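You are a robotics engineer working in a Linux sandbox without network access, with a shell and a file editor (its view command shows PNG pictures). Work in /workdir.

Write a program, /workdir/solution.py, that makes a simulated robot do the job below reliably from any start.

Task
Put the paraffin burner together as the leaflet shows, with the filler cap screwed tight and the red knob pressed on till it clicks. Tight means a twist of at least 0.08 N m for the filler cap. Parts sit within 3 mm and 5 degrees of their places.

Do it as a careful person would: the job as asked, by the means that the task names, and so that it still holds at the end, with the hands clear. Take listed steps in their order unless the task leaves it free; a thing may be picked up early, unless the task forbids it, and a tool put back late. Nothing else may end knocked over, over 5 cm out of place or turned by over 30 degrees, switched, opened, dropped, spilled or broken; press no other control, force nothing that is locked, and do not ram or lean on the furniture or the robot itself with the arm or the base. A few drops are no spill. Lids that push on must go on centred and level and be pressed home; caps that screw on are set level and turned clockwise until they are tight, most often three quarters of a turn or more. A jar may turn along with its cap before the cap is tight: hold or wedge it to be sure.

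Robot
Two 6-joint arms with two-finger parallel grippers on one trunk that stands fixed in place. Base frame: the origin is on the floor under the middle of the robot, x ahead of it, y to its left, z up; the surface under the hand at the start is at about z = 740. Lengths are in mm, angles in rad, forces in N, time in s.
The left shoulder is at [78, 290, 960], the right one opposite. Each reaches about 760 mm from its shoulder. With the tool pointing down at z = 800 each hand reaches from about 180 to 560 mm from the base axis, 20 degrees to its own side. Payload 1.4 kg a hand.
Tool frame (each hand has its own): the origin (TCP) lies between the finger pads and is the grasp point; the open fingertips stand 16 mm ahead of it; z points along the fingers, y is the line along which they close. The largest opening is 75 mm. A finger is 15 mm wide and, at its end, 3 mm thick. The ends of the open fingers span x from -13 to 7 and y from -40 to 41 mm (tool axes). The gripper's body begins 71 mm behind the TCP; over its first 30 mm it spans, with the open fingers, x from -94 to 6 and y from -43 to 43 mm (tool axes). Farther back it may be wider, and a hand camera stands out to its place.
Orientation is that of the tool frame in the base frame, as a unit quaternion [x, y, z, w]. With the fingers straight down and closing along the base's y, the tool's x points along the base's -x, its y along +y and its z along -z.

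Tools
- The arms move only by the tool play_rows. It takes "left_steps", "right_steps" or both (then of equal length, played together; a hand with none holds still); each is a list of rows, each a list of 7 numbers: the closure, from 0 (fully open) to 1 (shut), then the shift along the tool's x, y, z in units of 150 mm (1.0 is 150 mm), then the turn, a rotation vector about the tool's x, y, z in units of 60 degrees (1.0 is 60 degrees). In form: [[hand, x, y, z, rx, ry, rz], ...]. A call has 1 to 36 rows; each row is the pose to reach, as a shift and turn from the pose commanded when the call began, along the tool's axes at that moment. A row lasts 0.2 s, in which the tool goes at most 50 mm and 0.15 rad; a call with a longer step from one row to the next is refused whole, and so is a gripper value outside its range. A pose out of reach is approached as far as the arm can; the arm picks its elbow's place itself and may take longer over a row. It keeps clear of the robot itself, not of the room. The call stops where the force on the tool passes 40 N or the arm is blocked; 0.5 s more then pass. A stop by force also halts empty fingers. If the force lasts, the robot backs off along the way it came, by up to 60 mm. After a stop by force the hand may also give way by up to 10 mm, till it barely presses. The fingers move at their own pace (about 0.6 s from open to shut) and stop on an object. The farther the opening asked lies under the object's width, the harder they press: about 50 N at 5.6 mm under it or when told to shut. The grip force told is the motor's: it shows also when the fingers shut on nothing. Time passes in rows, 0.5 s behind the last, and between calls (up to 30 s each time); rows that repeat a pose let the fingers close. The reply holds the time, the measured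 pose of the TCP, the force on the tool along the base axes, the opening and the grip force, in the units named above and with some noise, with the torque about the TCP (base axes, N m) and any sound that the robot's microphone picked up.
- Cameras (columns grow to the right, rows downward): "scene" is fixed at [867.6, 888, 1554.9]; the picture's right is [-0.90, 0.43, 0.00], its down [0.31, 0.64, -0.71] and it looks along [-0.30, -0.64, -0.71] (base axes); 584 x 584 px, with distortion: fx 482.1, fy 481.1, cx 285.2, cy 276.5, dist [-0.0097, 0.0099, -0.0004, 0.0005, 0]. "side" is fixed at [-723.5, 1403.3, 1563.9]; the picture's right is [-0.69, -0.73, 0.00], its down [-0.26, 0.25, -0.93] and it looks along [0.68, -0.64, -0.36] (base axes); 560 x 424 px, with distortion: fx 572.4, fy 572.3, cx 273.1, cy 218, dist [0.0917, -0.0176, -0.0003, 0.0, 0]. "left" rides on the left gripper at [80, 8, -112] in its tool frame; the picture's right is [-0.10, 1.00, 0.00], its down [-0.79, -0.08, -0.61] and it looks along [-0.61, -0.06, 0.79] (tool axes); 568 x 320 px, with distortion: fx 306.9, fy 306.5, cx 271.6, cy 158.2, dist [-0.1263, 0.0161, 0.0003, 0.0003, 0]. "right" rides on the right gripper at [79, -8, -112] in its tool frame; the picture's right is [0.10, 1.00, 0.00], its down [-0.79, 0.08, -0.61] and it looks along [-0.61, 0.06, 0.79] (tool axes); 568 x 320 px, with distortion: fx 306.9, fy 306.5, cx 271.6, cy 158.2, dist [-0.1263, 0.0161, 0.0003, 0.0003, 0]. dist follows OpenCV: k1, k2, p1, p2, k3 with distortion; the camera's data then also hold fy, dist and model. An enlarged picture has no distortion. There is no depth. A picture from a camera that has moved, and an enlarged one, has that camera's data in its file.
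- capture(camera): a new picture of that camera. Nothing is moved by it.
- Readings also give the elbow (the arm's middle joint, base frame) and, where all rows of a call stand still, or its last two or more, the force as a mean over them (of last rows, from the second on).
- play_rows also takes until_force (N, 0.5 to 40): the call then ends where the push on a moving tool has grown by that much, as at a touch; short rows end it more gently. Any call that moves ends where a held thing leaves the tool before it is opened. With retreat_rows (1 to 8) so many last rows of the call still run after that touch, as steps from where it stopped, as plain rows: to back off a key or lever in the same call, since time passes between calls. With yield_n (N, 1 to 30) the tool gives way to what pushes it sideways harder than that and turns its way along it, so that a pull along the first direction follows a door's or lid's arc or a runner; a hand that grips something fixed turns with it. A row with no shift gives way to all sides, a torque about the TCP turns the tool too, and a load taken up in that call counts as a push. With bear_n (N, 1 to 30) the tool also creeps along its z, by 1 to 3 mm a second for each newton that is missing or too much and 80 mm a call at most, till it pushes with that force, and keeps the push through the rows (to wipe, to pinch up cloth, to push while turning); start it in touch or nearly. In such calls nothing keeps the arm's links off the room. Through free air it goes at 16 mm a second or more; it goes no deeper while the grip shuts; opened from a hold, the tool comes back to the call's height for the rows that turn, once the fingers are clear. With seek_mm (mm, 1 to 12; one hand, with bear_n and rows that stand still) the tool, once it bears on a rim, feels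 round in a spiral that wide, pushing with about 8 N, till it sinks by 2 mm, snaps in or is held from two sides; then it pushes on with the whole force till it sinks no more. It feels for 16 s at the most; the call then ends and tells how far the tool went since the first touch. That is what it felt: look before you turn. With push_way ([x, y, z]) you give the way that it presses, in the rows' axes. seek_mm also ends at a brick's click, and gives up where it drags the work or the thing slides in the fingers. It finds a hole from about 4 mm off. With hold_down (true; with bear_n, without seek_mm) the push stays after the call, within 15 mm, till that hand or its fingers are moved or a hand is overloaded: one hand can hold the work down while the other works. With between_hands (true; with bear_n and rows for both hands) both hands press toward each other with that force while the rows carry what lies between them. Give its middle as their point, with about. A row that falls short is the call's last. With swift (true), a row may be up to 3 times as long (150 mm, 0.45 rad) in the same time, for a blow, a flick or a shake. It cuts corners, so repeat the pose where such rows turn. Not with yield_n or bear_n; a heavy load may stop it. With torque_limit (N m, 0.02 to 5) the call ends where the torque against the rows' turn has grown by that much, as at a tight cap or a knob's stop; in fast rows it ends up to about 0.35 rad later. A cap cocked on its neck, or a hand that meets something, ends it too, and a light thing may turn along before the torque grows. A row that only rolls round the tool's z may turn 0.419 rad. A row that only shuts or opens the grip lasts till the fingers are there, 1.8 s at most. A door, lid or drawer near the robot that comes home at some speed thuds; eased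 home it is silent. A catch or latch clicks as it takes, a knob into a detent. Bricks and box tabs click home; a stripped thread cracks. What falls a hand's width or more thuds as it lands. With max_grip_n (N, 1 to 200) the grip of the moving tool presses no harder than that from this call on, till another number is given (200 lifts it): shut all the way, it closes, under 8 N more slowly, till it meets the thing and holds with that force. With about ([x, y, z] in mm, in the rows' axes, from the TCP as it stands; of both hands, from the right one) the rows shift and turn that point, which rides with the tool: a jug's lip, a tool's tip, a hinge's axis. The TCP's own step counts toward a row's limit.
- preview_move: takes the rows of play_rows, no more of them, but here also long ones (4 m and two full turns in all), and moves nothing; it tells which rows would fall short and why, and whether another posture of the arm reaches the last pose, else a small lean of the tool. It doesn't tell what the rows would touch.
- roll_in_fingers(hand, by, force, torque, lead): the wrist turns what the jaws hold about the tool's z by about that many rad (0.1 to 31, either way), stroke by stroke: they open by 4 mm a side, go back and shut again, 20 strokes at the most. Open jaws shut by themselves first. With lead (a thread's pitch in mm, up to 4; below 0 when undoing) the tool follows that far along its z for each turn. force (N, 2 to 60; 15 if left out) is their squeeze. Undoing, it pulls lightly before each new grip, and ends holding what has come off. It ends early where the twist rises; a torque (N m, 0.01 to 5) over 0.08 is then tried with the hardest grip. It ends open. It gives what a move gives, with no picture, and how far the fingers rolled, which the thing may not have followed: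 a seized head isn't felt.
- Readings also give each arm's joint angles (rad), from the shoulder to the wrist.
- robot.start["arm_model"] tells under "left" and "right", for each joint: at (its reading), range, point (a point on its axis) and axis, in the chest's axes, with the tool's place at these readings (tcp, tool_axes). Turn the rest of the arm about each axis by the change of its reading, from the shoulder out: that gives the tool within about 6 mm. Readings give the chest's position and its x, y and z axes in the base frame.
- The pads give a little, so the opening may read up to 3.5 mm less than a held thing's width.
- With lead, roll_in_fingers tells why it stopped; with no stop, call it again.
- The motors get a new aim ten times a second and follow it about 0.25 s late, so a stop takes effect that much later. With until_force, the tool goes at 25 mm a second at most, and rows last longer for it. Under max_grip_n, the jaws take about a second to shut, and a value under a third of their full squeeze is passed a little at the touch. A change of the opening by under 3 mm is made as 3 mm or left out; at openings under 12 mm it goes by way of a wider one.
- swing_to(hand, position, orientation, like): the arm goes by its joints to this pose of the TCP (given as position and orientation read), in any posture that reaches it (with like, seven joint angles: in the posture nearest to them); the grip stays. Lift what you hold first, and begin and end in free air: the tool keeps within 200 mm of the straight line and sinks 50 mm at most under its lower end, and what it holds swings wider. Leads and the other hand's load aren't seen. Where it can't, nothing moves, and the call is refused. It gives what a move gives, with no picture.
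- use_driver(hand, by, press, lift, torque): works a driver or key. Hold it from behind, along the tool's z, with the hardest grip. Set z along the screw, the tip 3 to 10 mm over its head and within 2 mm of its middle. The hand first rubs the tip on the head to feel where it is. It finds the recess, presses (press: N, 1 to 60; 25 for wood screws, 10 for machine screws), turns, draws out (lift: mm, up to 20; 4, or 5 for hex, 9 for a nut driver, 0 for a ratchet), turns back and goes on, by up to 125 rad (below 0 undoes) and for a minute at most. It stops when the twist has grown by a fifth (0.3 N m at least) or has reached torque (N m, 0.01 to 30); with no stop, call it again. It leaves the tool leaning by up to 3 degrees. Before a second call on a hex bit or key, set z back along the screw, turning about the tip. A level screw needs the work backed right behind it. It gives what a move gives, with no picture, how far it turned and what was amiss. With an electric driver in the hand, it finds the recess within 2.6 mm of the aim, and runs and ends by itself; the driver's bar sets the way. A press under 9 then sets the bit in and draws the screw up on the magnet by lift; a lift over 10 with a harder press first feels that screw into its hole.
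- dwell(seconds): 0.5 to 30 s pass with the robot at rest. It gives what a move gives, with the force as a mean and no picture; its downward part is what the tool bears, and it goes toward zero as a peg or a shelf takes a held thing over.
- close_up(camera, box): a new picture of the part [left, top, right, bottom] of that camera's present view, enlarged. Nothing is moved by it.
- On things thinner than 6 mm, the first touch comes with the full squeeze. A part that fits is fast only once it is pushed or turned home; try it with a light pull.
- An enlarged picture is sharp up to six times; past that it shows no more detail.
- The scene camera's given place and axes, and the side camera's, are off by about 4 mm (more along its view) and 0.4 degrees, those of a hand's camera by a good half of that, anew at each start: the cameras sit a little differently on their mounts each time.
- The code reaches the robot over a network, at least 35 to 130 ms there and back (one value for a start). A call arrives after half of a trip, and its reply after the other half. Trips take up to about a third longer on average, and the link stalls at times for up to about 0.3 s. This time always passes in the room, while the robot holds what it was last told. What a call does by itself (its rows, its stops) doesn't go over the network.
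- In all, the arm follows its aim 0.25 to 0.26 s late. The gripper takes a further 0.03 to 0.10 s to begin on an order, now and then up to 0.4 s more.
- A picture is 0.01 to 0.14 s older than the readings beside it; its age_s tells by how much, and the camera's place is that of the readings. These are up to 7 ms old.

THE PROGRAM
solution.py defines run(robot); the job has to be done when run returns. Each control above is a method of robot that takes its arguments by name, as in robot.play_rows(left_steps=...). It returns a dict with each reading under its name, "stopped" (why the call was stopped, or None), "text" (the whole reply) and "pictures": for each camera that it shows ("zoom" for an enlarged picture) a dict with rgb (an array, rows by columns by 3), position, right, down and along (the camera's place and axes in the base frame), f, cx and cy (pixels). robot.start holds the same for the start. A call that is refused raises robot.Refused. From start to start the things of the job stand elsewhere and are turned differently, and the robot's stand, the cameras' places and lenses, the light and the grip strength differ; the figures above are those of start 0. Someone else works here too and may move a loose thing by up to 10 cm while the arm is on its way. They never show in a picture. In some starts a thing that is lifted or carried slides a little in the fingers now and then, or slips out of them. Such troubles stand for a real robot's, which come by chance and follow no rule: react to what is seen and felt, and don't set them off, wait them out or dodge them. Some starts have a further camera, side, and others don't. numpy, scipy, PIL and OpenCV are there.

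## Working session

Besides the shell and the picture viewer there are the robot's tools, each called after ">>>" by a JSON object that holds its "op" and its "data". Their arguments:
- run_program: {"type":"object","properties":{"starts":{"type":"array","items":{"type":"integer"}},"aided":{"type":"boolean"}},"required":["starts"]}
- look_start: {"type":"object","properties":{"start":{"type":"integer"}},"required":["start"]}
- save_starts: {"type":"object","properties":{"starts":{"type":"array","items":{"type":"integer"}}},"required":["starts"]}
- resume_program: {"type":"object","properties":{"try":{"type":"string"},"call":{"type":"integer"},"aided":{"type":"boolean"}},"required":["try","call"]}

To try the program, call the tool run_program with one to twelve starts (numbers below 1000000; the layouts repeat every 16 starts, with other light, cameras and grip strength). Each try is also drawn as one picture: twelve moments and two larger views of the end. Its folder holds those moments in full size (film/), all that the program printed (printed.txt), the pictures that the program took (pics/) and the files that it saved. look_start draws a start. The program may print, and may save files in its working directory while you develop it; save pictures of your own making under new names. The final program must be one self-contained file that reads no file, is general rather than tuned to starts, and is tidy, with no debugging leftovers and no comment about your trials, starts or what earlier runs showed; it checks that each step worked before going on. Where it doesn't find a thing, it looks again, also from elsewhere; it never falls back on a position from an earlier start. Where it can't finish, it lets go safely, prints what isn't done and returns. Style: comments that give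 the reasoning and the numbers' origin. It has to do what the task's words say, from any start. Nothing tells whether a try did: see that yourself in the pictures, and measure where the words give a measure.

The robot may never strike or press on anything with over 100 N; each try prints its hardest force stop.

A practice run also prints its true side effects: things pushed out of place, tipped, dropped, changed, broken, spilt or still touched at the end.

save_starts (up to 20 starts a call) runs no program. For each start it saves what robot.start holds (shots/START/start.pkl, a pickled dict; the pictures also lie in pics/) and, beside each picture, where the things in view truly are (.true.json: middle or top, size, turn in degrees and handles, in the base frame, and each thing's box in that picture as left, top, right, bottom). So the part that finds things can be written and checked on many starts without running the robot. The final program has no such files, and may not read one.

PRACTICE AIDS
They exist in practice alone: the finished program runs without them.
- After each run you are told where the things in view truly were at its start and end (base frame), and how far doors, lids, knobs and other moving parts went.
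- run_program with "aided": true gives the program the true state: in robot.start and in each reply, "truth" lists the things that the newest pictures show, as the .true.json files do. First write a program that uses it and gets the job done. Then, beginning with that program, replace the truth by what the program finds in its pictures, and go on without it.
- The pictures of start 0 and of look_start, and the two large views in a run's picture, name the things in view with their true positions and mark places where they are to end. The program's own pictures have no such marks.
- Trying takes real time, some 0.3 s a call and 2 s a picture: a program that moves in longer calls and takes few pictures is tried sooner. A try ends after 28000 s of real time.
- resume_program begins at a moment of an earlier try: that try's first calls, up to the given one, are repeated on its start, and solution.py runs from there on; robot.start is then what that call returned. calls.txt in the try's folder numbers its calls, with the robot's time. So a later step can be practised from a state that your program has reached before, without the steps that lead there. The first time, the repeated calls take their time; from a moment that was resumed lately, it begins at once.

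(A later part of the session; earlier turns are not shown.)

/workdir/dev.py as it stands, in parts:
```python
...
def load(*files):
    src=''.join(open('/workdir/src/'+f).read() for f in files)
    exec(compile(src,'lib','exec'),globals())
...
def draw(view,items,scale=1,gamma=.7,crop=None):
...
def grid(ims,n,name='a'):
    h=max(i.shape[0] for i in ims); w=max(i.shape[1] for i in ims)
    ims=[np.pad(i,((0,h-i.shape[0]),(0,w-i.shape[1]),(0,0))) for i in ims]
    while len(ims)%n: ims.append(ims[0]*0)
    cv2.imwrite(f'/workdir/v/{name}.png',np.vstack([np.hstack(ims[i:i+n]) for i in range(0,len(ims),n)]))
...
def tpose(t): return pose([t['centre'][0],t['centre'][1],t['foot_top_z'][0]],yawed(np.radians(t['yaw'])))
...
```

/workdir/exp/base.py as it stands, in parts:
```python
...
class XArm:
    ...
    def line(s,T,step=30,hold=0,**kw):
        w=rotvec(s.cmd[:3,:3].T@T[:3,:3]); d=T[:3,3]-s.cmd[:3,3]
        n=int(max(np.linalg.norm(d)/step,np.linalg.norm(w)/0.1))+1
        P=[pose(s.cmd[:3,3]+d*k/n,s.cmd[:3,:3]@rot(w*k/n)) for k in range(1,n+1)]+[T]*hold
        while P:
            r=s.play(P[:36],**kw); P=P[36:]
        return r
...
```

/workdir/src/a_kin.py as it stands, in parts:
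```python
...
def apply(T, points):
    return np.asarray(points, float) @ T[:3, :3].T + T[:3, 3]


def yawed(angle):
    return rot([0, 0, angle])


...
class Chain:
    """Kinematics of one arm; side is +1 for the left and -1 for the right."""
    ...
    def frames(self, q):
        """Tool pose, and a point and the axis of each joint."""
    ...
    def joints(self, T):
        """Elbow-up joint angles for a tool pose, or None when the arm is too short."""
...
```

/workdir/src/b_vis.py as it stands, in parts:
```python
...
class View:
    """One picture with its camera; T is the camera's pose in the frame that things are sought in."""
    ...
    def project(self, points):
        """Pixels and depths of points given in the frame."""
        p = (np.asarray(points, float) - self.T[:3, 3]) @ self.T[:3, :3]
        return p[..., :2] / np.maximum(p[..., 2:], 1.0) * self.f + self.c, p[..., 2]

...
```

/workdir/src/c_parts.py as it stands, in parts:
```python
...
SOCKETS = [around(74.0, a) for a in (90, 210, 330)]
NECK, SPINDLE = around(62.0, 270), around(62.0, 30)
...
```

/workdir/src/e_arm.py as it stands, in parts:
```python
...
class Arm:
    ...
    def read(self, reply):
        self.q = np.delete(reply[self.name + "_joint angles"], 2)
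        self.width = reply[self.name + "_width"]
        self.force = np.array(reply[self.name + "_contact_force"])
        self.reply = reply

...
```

```bash
cd /workdir && cat exp/base.py exp/e3.py && ls shots/0 shots/0/pics && python3 -c "
import json
t=json.load(open('shots/0/pics/000_scene.true.json'))
print(json.dumps(t)[:3000])"; nproc; free -g
```

```text
import pickle, time
np.set_printoptions(precision=2,suppress=True,linewidth=200)
LOG=[]
class XArm:
    def __init__(s,robot,name):
        s.robot=robot; s.name=name; s.chain=Chain(1 if name=='left' else -1)
        s.read(robot.start); s.cmd=s.T.copy(); s.grip=0.
    def read(s,r):
        n=s.name
        s.T=pose(r[n+'_position'],Rotation.from_quat(r[n+'_orientation']).as_matrix())
        s.q=np.delete(np.array(r[n+'_joint angles']),2); s.r=r
    def play(s,poses,grip=None,**kw):
        if grip is not None: s.grip=grip
        rows=[]
        for P in poses:
            D=inv(s.cmd)@P
            rows.append([float(s.grip)]+[float(x) for x in D[:3,3]/150]+[float(x) for x in rotvec(D[:3,:3])/(np.pi/3)])
        r=s.robot.play_rows(**{s.name+'_steps':rows},**kw)
        s.cmd=poses[-1].copy(); s.read(r)
        if r['stopped']: print('STOP',r['stopped'])
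        LOG.append(dict(kind='move',arm=s.name,cmd=s.cmd.copy(),r={k:v for k,v in r.items() if k!='pictures'}))
        return r
    def line(s,T,step=30,hold=0,**kw):
        w=rotvec(s.cmd[:3,:3].T@T[:3,:3]); d=T[:3,3]-s.cmd[:3,3]
        n=int(max(np.linalg.norm(d)/step,np.linalg.norm(w)/0.1))+1
        P=[pose(s.cmd[:3,3]+d*k/n,s.cmd[:3,:3]@rot(w*k/n)) for k in range(1,n+1)]+[T]*hold
        while P:
            r=s.play(P[:36],**kw); P=P[36:]
        return r
    def err(s,T=None):
        T=s.cmd if T is None else T
        return np.r_[s.T[:3,3]-T[:3,3],np.degrees(rotvec(s.T[:3,:3]@T[:3,:3].T))]
    def shot(s,box=None,cam=None,tag=None):
        cam=cam or s.name
        r=s.robot.capture(camera=cam) if box is None else s.robot.close_up(camera=cam,box=[float(b) for b in box])
        p=r['pictures'][cam if box is None else 'zoom']
        LOG.append(dict(kind='pic',arm=s.name,cam=cam,pic=p,T=s.T.copy(),q=s.q.copy(),cmd=s.cmd.copy(),tag=tag,r={k:v for k,v in r.items() if k!='pictures'}))
        return p
def truth(robot,name):
    return [t for t in robot.start['truth'] if name in t['name']]
def proj(c,X):
    d=np.asarray(X)-c['position']; z=d@c['along']
    return np.array([c['cx']+c['f']*d@c['right']/z,c['cy']+c['f']*d@c['down']/z]),z
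def save(): pickle.dump(LOG,open('log.pkl','wb'))
CAM={'left':np.array([78.4,8.5,-112.5]),'right':np.array([80.4,-7.1,-111.3])}
def view_pose(target,h,pitch,dist,off=np.radians(26)):
    R=tool_axes(h,pitch)
    d=R@np.array([-np.sin(off),0,np.cos(off)])
    return pose(np.array(target)-dist*d-R@np.array([80,0,-112.]),R)
def aim(A,X,size,tag):
    T=A.T; s=A.chain.side
    p=dict(position=apply(T,CAM[A.name]),right=T[:3,:3]@[-.1*s,1,0],down=T[:3,:3]@[-.79,-.08*s,-.61],along=T[:3,:3]@[-.61,-.06*s,.79],f=307,cx=272,cy=158)
    uv,z=proj(p,X); hh=np.clip(size*307/z,27,160)
    v0=np.clip(uv[1]-hh,0,320-2*hh); w=hh*568/320
    u0=np.clip(uv[0]-w,0,568-2*w)
    A.shot([u0,v0,u0+2*w,v0+2*hh],tag=tag)
def run(robot):
    L=XArm(robot,'left'); R=XArm(robot,'right')
    rng=np.random.default_rng(2)
    things=robot.start['truth']
    L.line(pose([300,300,1000],tool_axes(0,0.3))); R.line(pose([300,-300,1000],tool_axes(0,0.3)))
    for A,other in ((L,R),(R,L)):
        for t in things:
            c=np.array(t['centre']); d=np.linalg.norm(c[:2]-A.chain.base[:2])
            tank='tank' in t['name']; big=tank or 'stand' in t['name'] or 'holder' in t['name']
            if not tank and d>np.linalg.norm(c[:2]-other.chain.base[:2]): continue
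            h0=np.arctan2(*(c-A.chain.base)[1::-1])
            n=0
            for k in range(3000):
                T=view_pose(c,h0+rng.uniform(-.9,.9),np.radians(rng.uniform(-10,50)),rng.uniform(170,330)+(60 if big else 0)+(150 if tank and A is R else 0))
                if A.chain.margin(T)<0.1 or T[2,3]<930 or apply(T,[80,0,-112])[2]<940 or apply(T,[80,0,-112])[0]<200 or T[0,3]>640 or (A is R and T[1,3]>80) or (A is L and T[1,3]<-60): continue
                A.line(T); n+=1
                aim(A,c,max(t['size'])*(.55 if big else .6)+14,t)
                if n>=(6 if tank else 2 if 'leg' in t['name'] else 4): break
        A.line(pose([300,300*A.chain.side,1000],tool_axes(0,0.3)))
    # the left gripper seen by the right camera
    for hl,g in ((0,0),(-1.2,0),(0.9,0.6)):
        L.line(pose([400,130,980],tool_axes(hl,0.2)),grip=g,hold=3)
        R.line(pose([400,-120,1010],tool_axes(1.2,np.radians(50))),grip=g,hold=3)
        R.shot(tag='grip'); LOG[-1]['other']=L.r
        L.shot(tag='own'); LOG[-1]['other']=L.r
        for cam in ('scene','side'):
            c=robot.start['pictures'][cam]; uv,z=proj(c,apply(L.T,[0,0,-110])); hh=190*c['f']/z
            L.shot([max(0,uv[0]-hh),max(0,uv[1]-hh),uv[0]+hh,uv[1]+hh],cam,tag='grip'); LOG[-1]['other']=L.r
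    save()
shots/0:
pics
start.pkl

shots/0/pics:
000_left.json
000_left.png
000_left.true.json
000_right.json
000_right.png
000_right.true.json
000_scene.json
000_scene.png
000_scene.true.json
000_side.json
000_side.png
000_side.true.json
{"time_s": 0.0, "things": [{"name": "paraffin burner tank", "centre": [503.0, 240.0, 791.0], "size": [180.0, 180.0, 103.0], "yaw": -175.0, "tilt": 0, "foot_top_z": [740.0, 843.0], "box": [266, 250, 347, 326]}, {"name": "burner wick", "centre": [573.0, 100.0, 762.0], "size": [38.0, 38.0, 44.0], "yaw": 11.0, "tilt": 0, "foot_top_z": [740.0, 784.0], "box": [245, 250, 261, 274]}, {"name": "burner collar", "centre": [400.0, -119.0, 758.0], "size": [60.0, 60.0, 36.0], "yaw": 132.0, "tilt": 0, "foot_top_z": [740.0, 776.0], "box": [268, 186, 289, 208]}, {"name": "narrow flame tube", "centre": [581.0, -155.0, 773.0], "size": [30.0, 30.0, 66.0], "yaw": 54.0, "tilt": 0, "foot_top_z": [740.0, 806.0], "box": [206, 189, 220, 215]}, {"name": "wide flame tube", "centre": [327.0, 272.0, 780.0], "size": [51.0, 51.0, 80.0], "yaw": 156.0, "tilt": 0, "foot_top_z": [740.0, 820.0], "box": [368, 249, 395, 290]}, {"name": "burner jacket", "centre": [669.0, -188.0, 780.0], "size": [60.0, 60.0, 80.0], "yaw": 52.0, "tilt": 0, "foot_top_z": [740.0, 820.0], "box": [163, 184, 191, 221]}, {"name": "flame spreader", "centre": [482.0, -100.0, 754.0], "size": [40.0, 40.0, 28.0], "yaw": 180.0, "tilt": 0, "foot_top_z": [740.0, 768.0], "box": [248, 203, 262, 215]}, {"name": "burner leg", "centre": [346.0, -232.0, 819.0], "size": [13.0, 13.0, 139.0], "yaw": -83.0, "tilt": 0, "foot_top_z": [750.0, 889.0], "box": [276, 131, 281, 168]}, {"name": "burner leg", "centre": [352.0, -282.0, 819.0], "size": [13.0, 13.0, 139.0], "yaw": -83.0, "tilt": 0, "foot_top_z": [750.0, 889.0], "box":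 [266, 124, 272, 161]}, {"name": "burner leg", "centre": [358.0, -331.0, 819.0], "size": [13.0, 13.0, 139.0], "yaw": -83.0, "tilt": 0, "foot_top_z": [750.0, 889.0], "box": [258, 117, 264, 154]}, {"name": "pot stand", "centre": [608.0, 523.0, 753.0], "size": [188.0, 186.0, 26.0], "yaw": 64.0, "tilt": 0, "foot_top_z": [740.0, 766.0], "box": [277, 373, 379, 468]}, {"name": "filler cap", "centre": [439.0, 0.0, 749.0], "size": [32.0, 32.0, 18.0], "yaw": -118.0, "tilt": 0, "foot_top_z": [740.0, 758.0], "box": [279, 220, 291, 233]}, {"name": "wick knob", "centre": [341.0, 196.0, 749.0], "size": [26.0, 26.0, 19.0], "yaw": -36.0, "tilt": 0, "foot_top_z": [740.0, 759.0], "box": [351, 255, 362, 268]}, {"name": "leg holder", "centre": [352.0, -282.0, 756.0], "size": [156.0, 56.0, 32.0], "yaw": -83.0, "tilt": 0, "foot_top_z": [740.0, 772.0], "box": [249, 146, 292, 184]}]}
2
               total        used        free      shared  buff/cache   available
Mem:               3           0           3           0           0           3
Swap:              0           0           0
```

View /workdir/start0/pics/000_scene.png

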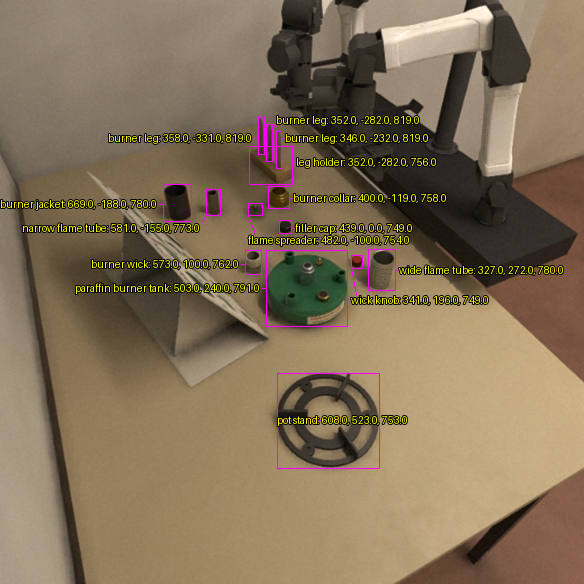

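```bash
cd /workdir && cat > /tmp/lay.py <<'E'
exec(open('dev.py').read())
ims=[]
ALL={}
for s in range(16):
    th={}
    for f in glob.glob(f'shots/{s}/pics/*.true.json'):
        for t in json.load(open(f))['things']:
            th[(t['name'],tuple(t['centre']))]=t
    ALL[s]=list(th.values())
    im=np.full((380,480,3),255,np.uint8)
    P=lambda x,y:(int(240-(y-130)*.35),int(360-x*.35))
    for b in (300,-300):
        cv2.circle(im,P(60,b),4,(0,0,0),-1)
        for r in (450,600): cv2.circle(im,P(60,b),int(r*.35),(220,220,220),1)
    cv2.rectangle(im,P(-80,430),P(165,-430),(150,150,150),1)
    for t in th.values():
        x,y,_=t['centre']; n=t['name']
        if 'leaflet' in n or 'holder' in n:
            R=yawed(np.radians(t['yaw']))[:2,:2]
            c=[P(*(R@[a*t['size'][0]/2,b*t['size'][1]/2]+[x,y])) for a,b in((1,1),(1,-1),(-1,-1),(-1,1))]
            cv2.polylines(im,[np.array(c)],True,(0,120,200),1)
        else:
            cv2.circle(im,P(x,y),max(2,int(t['size'][0]/2*.35)),(0,140,0) if 'tank' in n else (0,0,0),1)
            k={'burner wick':'wk','burner collar':'co','narrow flame tube':'na','wide flame tube':'wi','burner jacket':'ja','flame spreader':'sp','filler cap':'cap','wick knob':'kn'}.get(n,'')
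            cv2.putText(im,k,(P(x,y)[0]+8,P(x,y)[1]),0,.38,(200,0,0))
            if 'tank' in n:
                T=tpose(t)
                for p,c in [(q,(0,0,0)) for q in SOCKETS]+[(NECK,(0,200,255)),(SPINDLE,(0,0,255))]:
                    cv2.circle(im,P(*apply(T,[*p,0])[:2]),3,c,-1)
    cv2.putText(im,str(s),(5,20),0,.7,(0,0,255),2)
    print(s,len(th),[ (t['centre'],t['size'],t['yaw']) for t in th.values() if 'leaflet' in t['name']])
    ims.append(im)
pickle.dump(ALL,open('layouts.pkl','wb'))
grid(ims,4)
E
python3 /tmp/lay.py
```

```text
0 14 []
1 14 []
2 14 []
3 15 [([540.0, 669.0, 873.0], [420.0, 193.0, 265.0], -41.0)]
4 14 []
5 14 []
6 14 []
7 14 []
8 14 []
9 14 []
10 14 []
11 13 []
12 14 []
13 14 []
14 14 []
15 14 []
```

View /workdir/v/a.png

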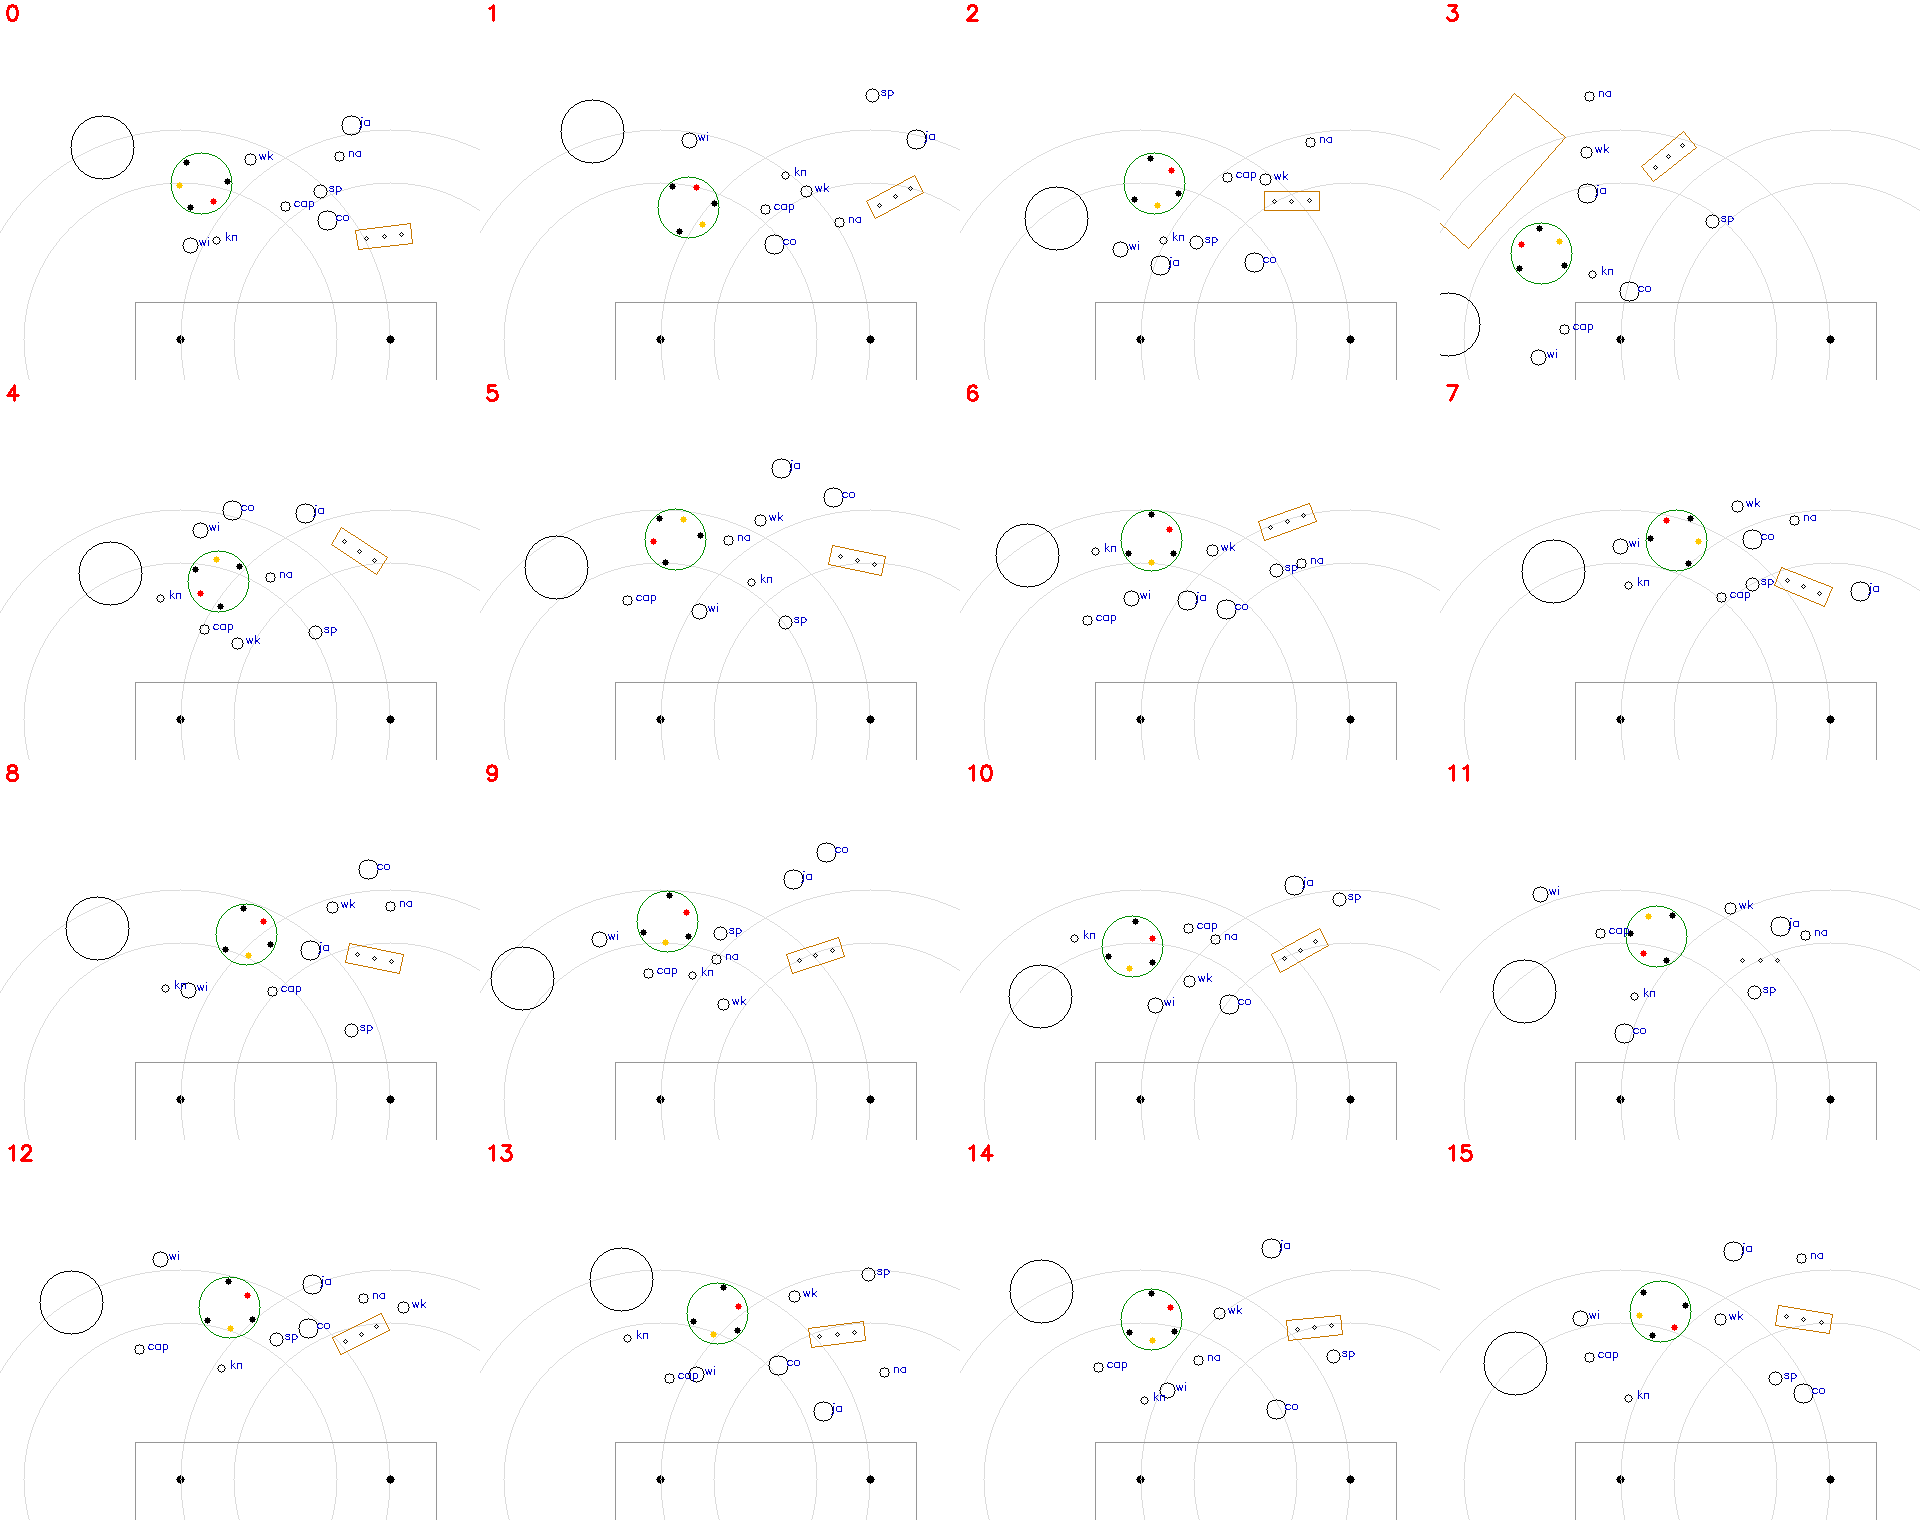

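```bash
cd /workdir && ls runs && cat > /tmp/k.py <<'E'
exec(open('dev.py').read())
for run in ['005_start0','005_start7','006_start2','006_start13']:
    L=[l for l in pickle.load(open(f'runs/{run}/log.pkl','rb')) if l['kind']=='move']
    for arm in ('left','right'):
        ch=Chain(1 if arm=='left' else -1); A=[];B=[]
        for l in L:
            if l['arm']!=arm: continue
            r=l['r']; q=np.delete(r[arm+'_joint angles'],2); qc=ch.joints(l['cmd'])
            if qc is None: continue
            T,P,Z=ch.frames(q)
            F=np.array(r[arm+'_contact_force']); M=np.array(r[arm+'_moment'])
            tau=np.cross(Z,(T[:3,3]-P)/1000)@F+Z@M
            A.append(qc-q);B.append(tau)
        A=np.array(A);B=np.array(B)
        if len(A)<8: continue
        print(run,arm,len(A))
        for j in range(6):
            X=np.c_[A[:,j],np.ones(len(A))]; c=np.linalg.lstsq(X,B[:,j],rcond=None)[0]
            print('  j',j,'lag pct',np.percentile(A[:,j]*1000,[5,25,50,75,95]),'tau',np.percentile(B[:,j],[5,50,95]),'k',c,'res',(B[:,j]-X@c).std().round(3))
print(L[-1]['r']['text']); print(L[-1]['r'].keys())
E
python3 /tmp/k.py
```

```text
002_start14
003_start8
004_start0
005_start0
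005_start7
006_start13
006_start2
005_start0 left 49
  j 0 lag pct [-3.39 -0.57  1.16  3.2   6.37] tau [-0.42 -0.06  0.31] k [-17.12  -0.03] res 0.247
  j 1 lag pct [-5.93 -1.76  6.96  9.68 13.95] tau [-0.43  0.05  0.85] k [34.56 -0.01] res 0.383
  j 2 lag pct [-18.68 -13.2   -6.54  -2.91   1.6 ] tau [-1.52  0.42  1.79] k [-98.55  -0.65] res 0.87
  j 3 lag pct [-2.2   1.9   8.11 10.96 15.64] tau [-1.09  0.32  1.33] k [74.28 -0.42] res 0.654
  j 4 lag pct [ 0.34  3.32  6.98  9.3  12.53] tau [-0.13  0.    0.19] k [ 6.02 -0.02] res 0.098
  j 5 lag pct [-7.17 -1.99  0.35  3.39  7.04] tau [-0.18 -0.02  0.16] k [-13.01  -0.  ] res 0.103
005_start7 left 49
  j 0 lag pct [-3.72 -0.8   1.79  4.09  7.57] tau [-0.38  0.06  0.59] k [-24.87   0.12] res 0.291
  j 1 lag pct [-10.53  -5.71   5.32   7.73  13.7 ] tau [-0.76  0.16  1.17] k [47.13  0.07] res 0.502
  j 2 lag pct [-22.8   -8.88  -4.27   1.95   6.5 ] tau [-1.61  0.37  2.  ] k [-93.68  -0.23] res 0.942
  j 3 lag pct [-7.55 -1.69  1.74  7.14 13.85] tau [-1.38  0.28  1.63] k [73.99 -0.01] res 0.819
  j 4 lag pct [-5.98  0.44  3.28  5.84  9.53] tau [-0.17 -0.02  0.12] k [ 5.26 -0.04] res 0.094
  j 5 lag pct [-6.66 -4.37 -1.02  2.56  5.8 ] tau [-0.13  0.02  0.29] k [-12.02   0.03] res 0.112
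006_start2 left 31
  j 0 lag pct [-4.88 -2.49 -0.71  2.19  7.47] tau [-0.25 -0.01  0.24] k [-1.67 -0.  ] res 0.166
  j 1 lag pct [-7.97 -3.17 -0.    3.83  9.95] tau [-0.36  0.02  0.53] k [10.49  0.04] res 0.267
  j 2 lag pct [-11.55  -5.38  -0.76   2.76   6.34] tau [-1.26  0.11  1.26] k [-43.93  -0.01] res 0.759
  j 3 lag pct [-10.48  -5.25  -0.75   4.65   8.27] tau [-0.95  0.07  0.88] k [17.63  0.03] res 0.543
  j 4 lag pct [-7.54 -4.33 -2.14  4.8   7.49] tau [-0.15  0.    0.17] k [0.18 0.02] res 0.098
  j 5 lag pct [-9.22 -3.93  1.76  3.39  6.8 ] tau [-0.11 -0.01  0.06] k [-2.24 -0.02] res 0.054
006_start2 right 31
  j 0 lag pct [-5.73 -3.13 -0.42  2.18  6.56] tau [-0.43 -0.04  0.48] k [-26.99  -0.03] res 0.302
  j 1 lag pct [-13.89  -8.73  -2.31   3.84  10.43] tau [-0.69  0.04  0.82] k [35.89  0.16] res 0.374
  j 2 lag pct [-13.23  -3.31   1.7    4.46  12.71] tau [-1.66  0.13  1.59] k [-66.38   0.18] res 0.917
  j 3 lag pct [-6.71 -4.26  0.64  3.98 10.64] tau [-1.28  0.16  1.5 ] k [43.92  0.07] res 0.864
  j 4 lag pct [-7.37 -2.12  0.74  3.7   6.93] tau [-0.2   0.04  0.18] k [14.23  0.  ] res 0.096
  j 5 lag pct [-9.66 -4.97 -0.09  3.02  6.41] tau [-0.17 -0.    0.18] k [-8.5  0. ] res 0.096
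006_start13 left 27
  j 0 lag pct [-6.37 -1.41  3.08  4.27  8.9 ] tau [-0.46  0.    0.56] k [ 4.6 -0. ] res 0.312
  j 1 lag pct [-7.79 -2.58  3.31  6.95 11.04] tau [-0.5  -0.1   0.75] k [33.18 -0.03] res 0.342
  j 2 lag pct [-15.16  -6.16  -0.24   1.99   9.58] tau [-1.14 -0.11  1.25] k [-50.26  -0.15] res 0.783
  j 3 lag pct [-10.97  -3.81   0.25   8.13  14.09] tau [-0.92  0.07  0.83] k [29.15 -0.07] res 0.678
  j 4 lag pct [-6.18 -2.99 -0.82  3.97  8.35] tau [-0.2   0.03  0.18] k [1.52 0.  ] res 0.121
  j 5 lag pct [-10.83  -5.04   0.     3.28   9.29] tau [-0.1   0.    0.22] k [-4.73  0.02] res 0.102
006_start13 right 33
  j 0 lag pct [-5.46 -2.44  0.12  2.56  8.49] tau [-0.31 -0.    0.27] k [-2.95 -0.03] res 0.202
  j 1 lag pct [-10.79  -6.75   1.11   4.34   9.23] tau [-0.41  0.04  0.72] k [37.29  0.15] res 0.312
  j 2 lag pct [-14.01  -6.52  -1.52   4.55   8.54] tau [-1.26  0.28  1.69] k [-55.41   0.15] res 0.783
  j 3 lag pct [-10.33  -4.26  -0.71   4.69  15.37] tau [-0.83  0.22  1.26] k [26.13  0.17] res 0.619
  j 4 lag pct [-7.83 -5.69 -2.26  2.49  5.02] tau [-0.13  0.01  0.16] k [8.8  0.03] res 0.086
  j 5 lag pct [-7.66 -4.8  -1.73  2.17  5.32] tau [-0.14  0.02  0.14] k [-7.38 -0.01] res 0.077
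time: 142.9
left_position: [399.8, 130.4, 980.3]
left_orientation: [-0.432, 0.896, 0.04, 0.091]
left_contact_force: [-0.6, 0.4, -0.2]
left_mean force: [-0.63, 0.15, -0.6]
left_moment: [-0.04, -0.04, 0.0]
left_width: 29.4
left_grasp_force: 0.1
left_joint angles: [0.436, 0.414, 0.0, 1.3, 1.374, 1.763, 1.33]
left_elbow: [173.9, 247.0, 1202.1]
right_position: [399.1, -119.6, 1008.8]
right_orientation: [-0.511, 0.75, 0.239, 0.346]
right_contact_force: [-1.5, -0.8, 0.3]
right_mean force: [-0.7, -0.48, -0.48]
right_moment: [-0.02, 0.02, 0.05]
right_width: 30.0
right_grasp_force: 0.1
right_joint angles: [0.283, 0.005, 0.0, 1.861, 0.653, 0.922, -0.695]
right_elbow: [80.8, -294.0, 1224.1]
right joints allow a turn about the tool's z of: [2.793, -1.396]
chest position: [0.0, -0.2, 960.0]
chest axes: [[1.0, 0.0, 0.0], [0.0, 1.0, 0.0], [0.0, 0.0, 1.0]]
dict_keys(['stopped', 'text', 'time', 'left_position', 'left_orientation', 'left_contact_force', 'left_mean force', 'left_moment', 'left_width', 'left_grasp_force', 'left_joint angles', 'left_elbow', 'right_position', 'right_orientation', 'right_contact_force', 'right_mean force', 'right_moment', 'right_width', 'right_grasp_force', 'right_joint angles', 'right_elbow', "right joints allow a turn about the tool's z of", 'chest position', 'chest axes', 'truth'])
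```

```bash
cd /workdir && cat > /tmp/pl.py <<'E'
exec(open('dev.py').read())
ims=[]
for s in (3,0,9,14):
    st=pickle.load(open(f'shots/{s}/start.pkl','rb'))
    print(s,st['pictures'].keys(),st['chest position'],st['chest axes'])
    for c in ('scene','side'):
        if c in st['pictures']:
            v=View(st['pictures'][c]); im=draw(v,[],2,.6)
            B=[(x,y,z) for x in(-80,165) for y in(-430,430) for z in(810,860)]
            for i,a in enumerate(B):
                for b in B[:i]:
                    if sum(np.array(a)!=b)==1:
                        p,q=(v.project(np.array([a,b]))[0]*2).astype(int); cv2.line(im,tuple(map(int,p)),tuple(map(int,q)),(255,0,255),1)
            u=(v.project([100,150,850])[0]*2).astype(int)
            x0=np.clip(u[0]-400,0,max(im.shape[1]-800,0)); y0=np.clip(u[1]-330,0,max(im.shape[0]-600,0))
            ims.append(im[y0:y0+600,x0:x0+800])
grid(ims[:6],2)
E
python3 /tmp/pl.py
```

```text
3 dict_keys(['scene', 'right', 'left', 'side']) [-0.1, 0.3, 959.9] [[1.0, 0.0, 0.0], [0.0, 1.0, 0.0], [0.0, 0.0, 1.0]]
0 dict_keys(['scene', 'right', 'left', 'side']) [-0.1, -0.0, 959.9] [[1.0, -0.0004, 0.0], [0.0004, 1.0, 0.0], [0.0, 0.0, 1.0]]
9 dict_keys(['scene', 'right', 'left', 'side']) [0.1, 0.0, 960.1] [[1.0, -0.0004, 0.0], [0.0004, 1.0, 0.0], [0.0, 0.0, 1.0]]
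14 dict_keys(['scene', 'right', 'left', 'side']) [0.1, -0.1, 960.2] [[1.0, -0.0004, 0.0], [0.0004, 1.0, 0.0], [0.0, 0.0, 1.0]]
```

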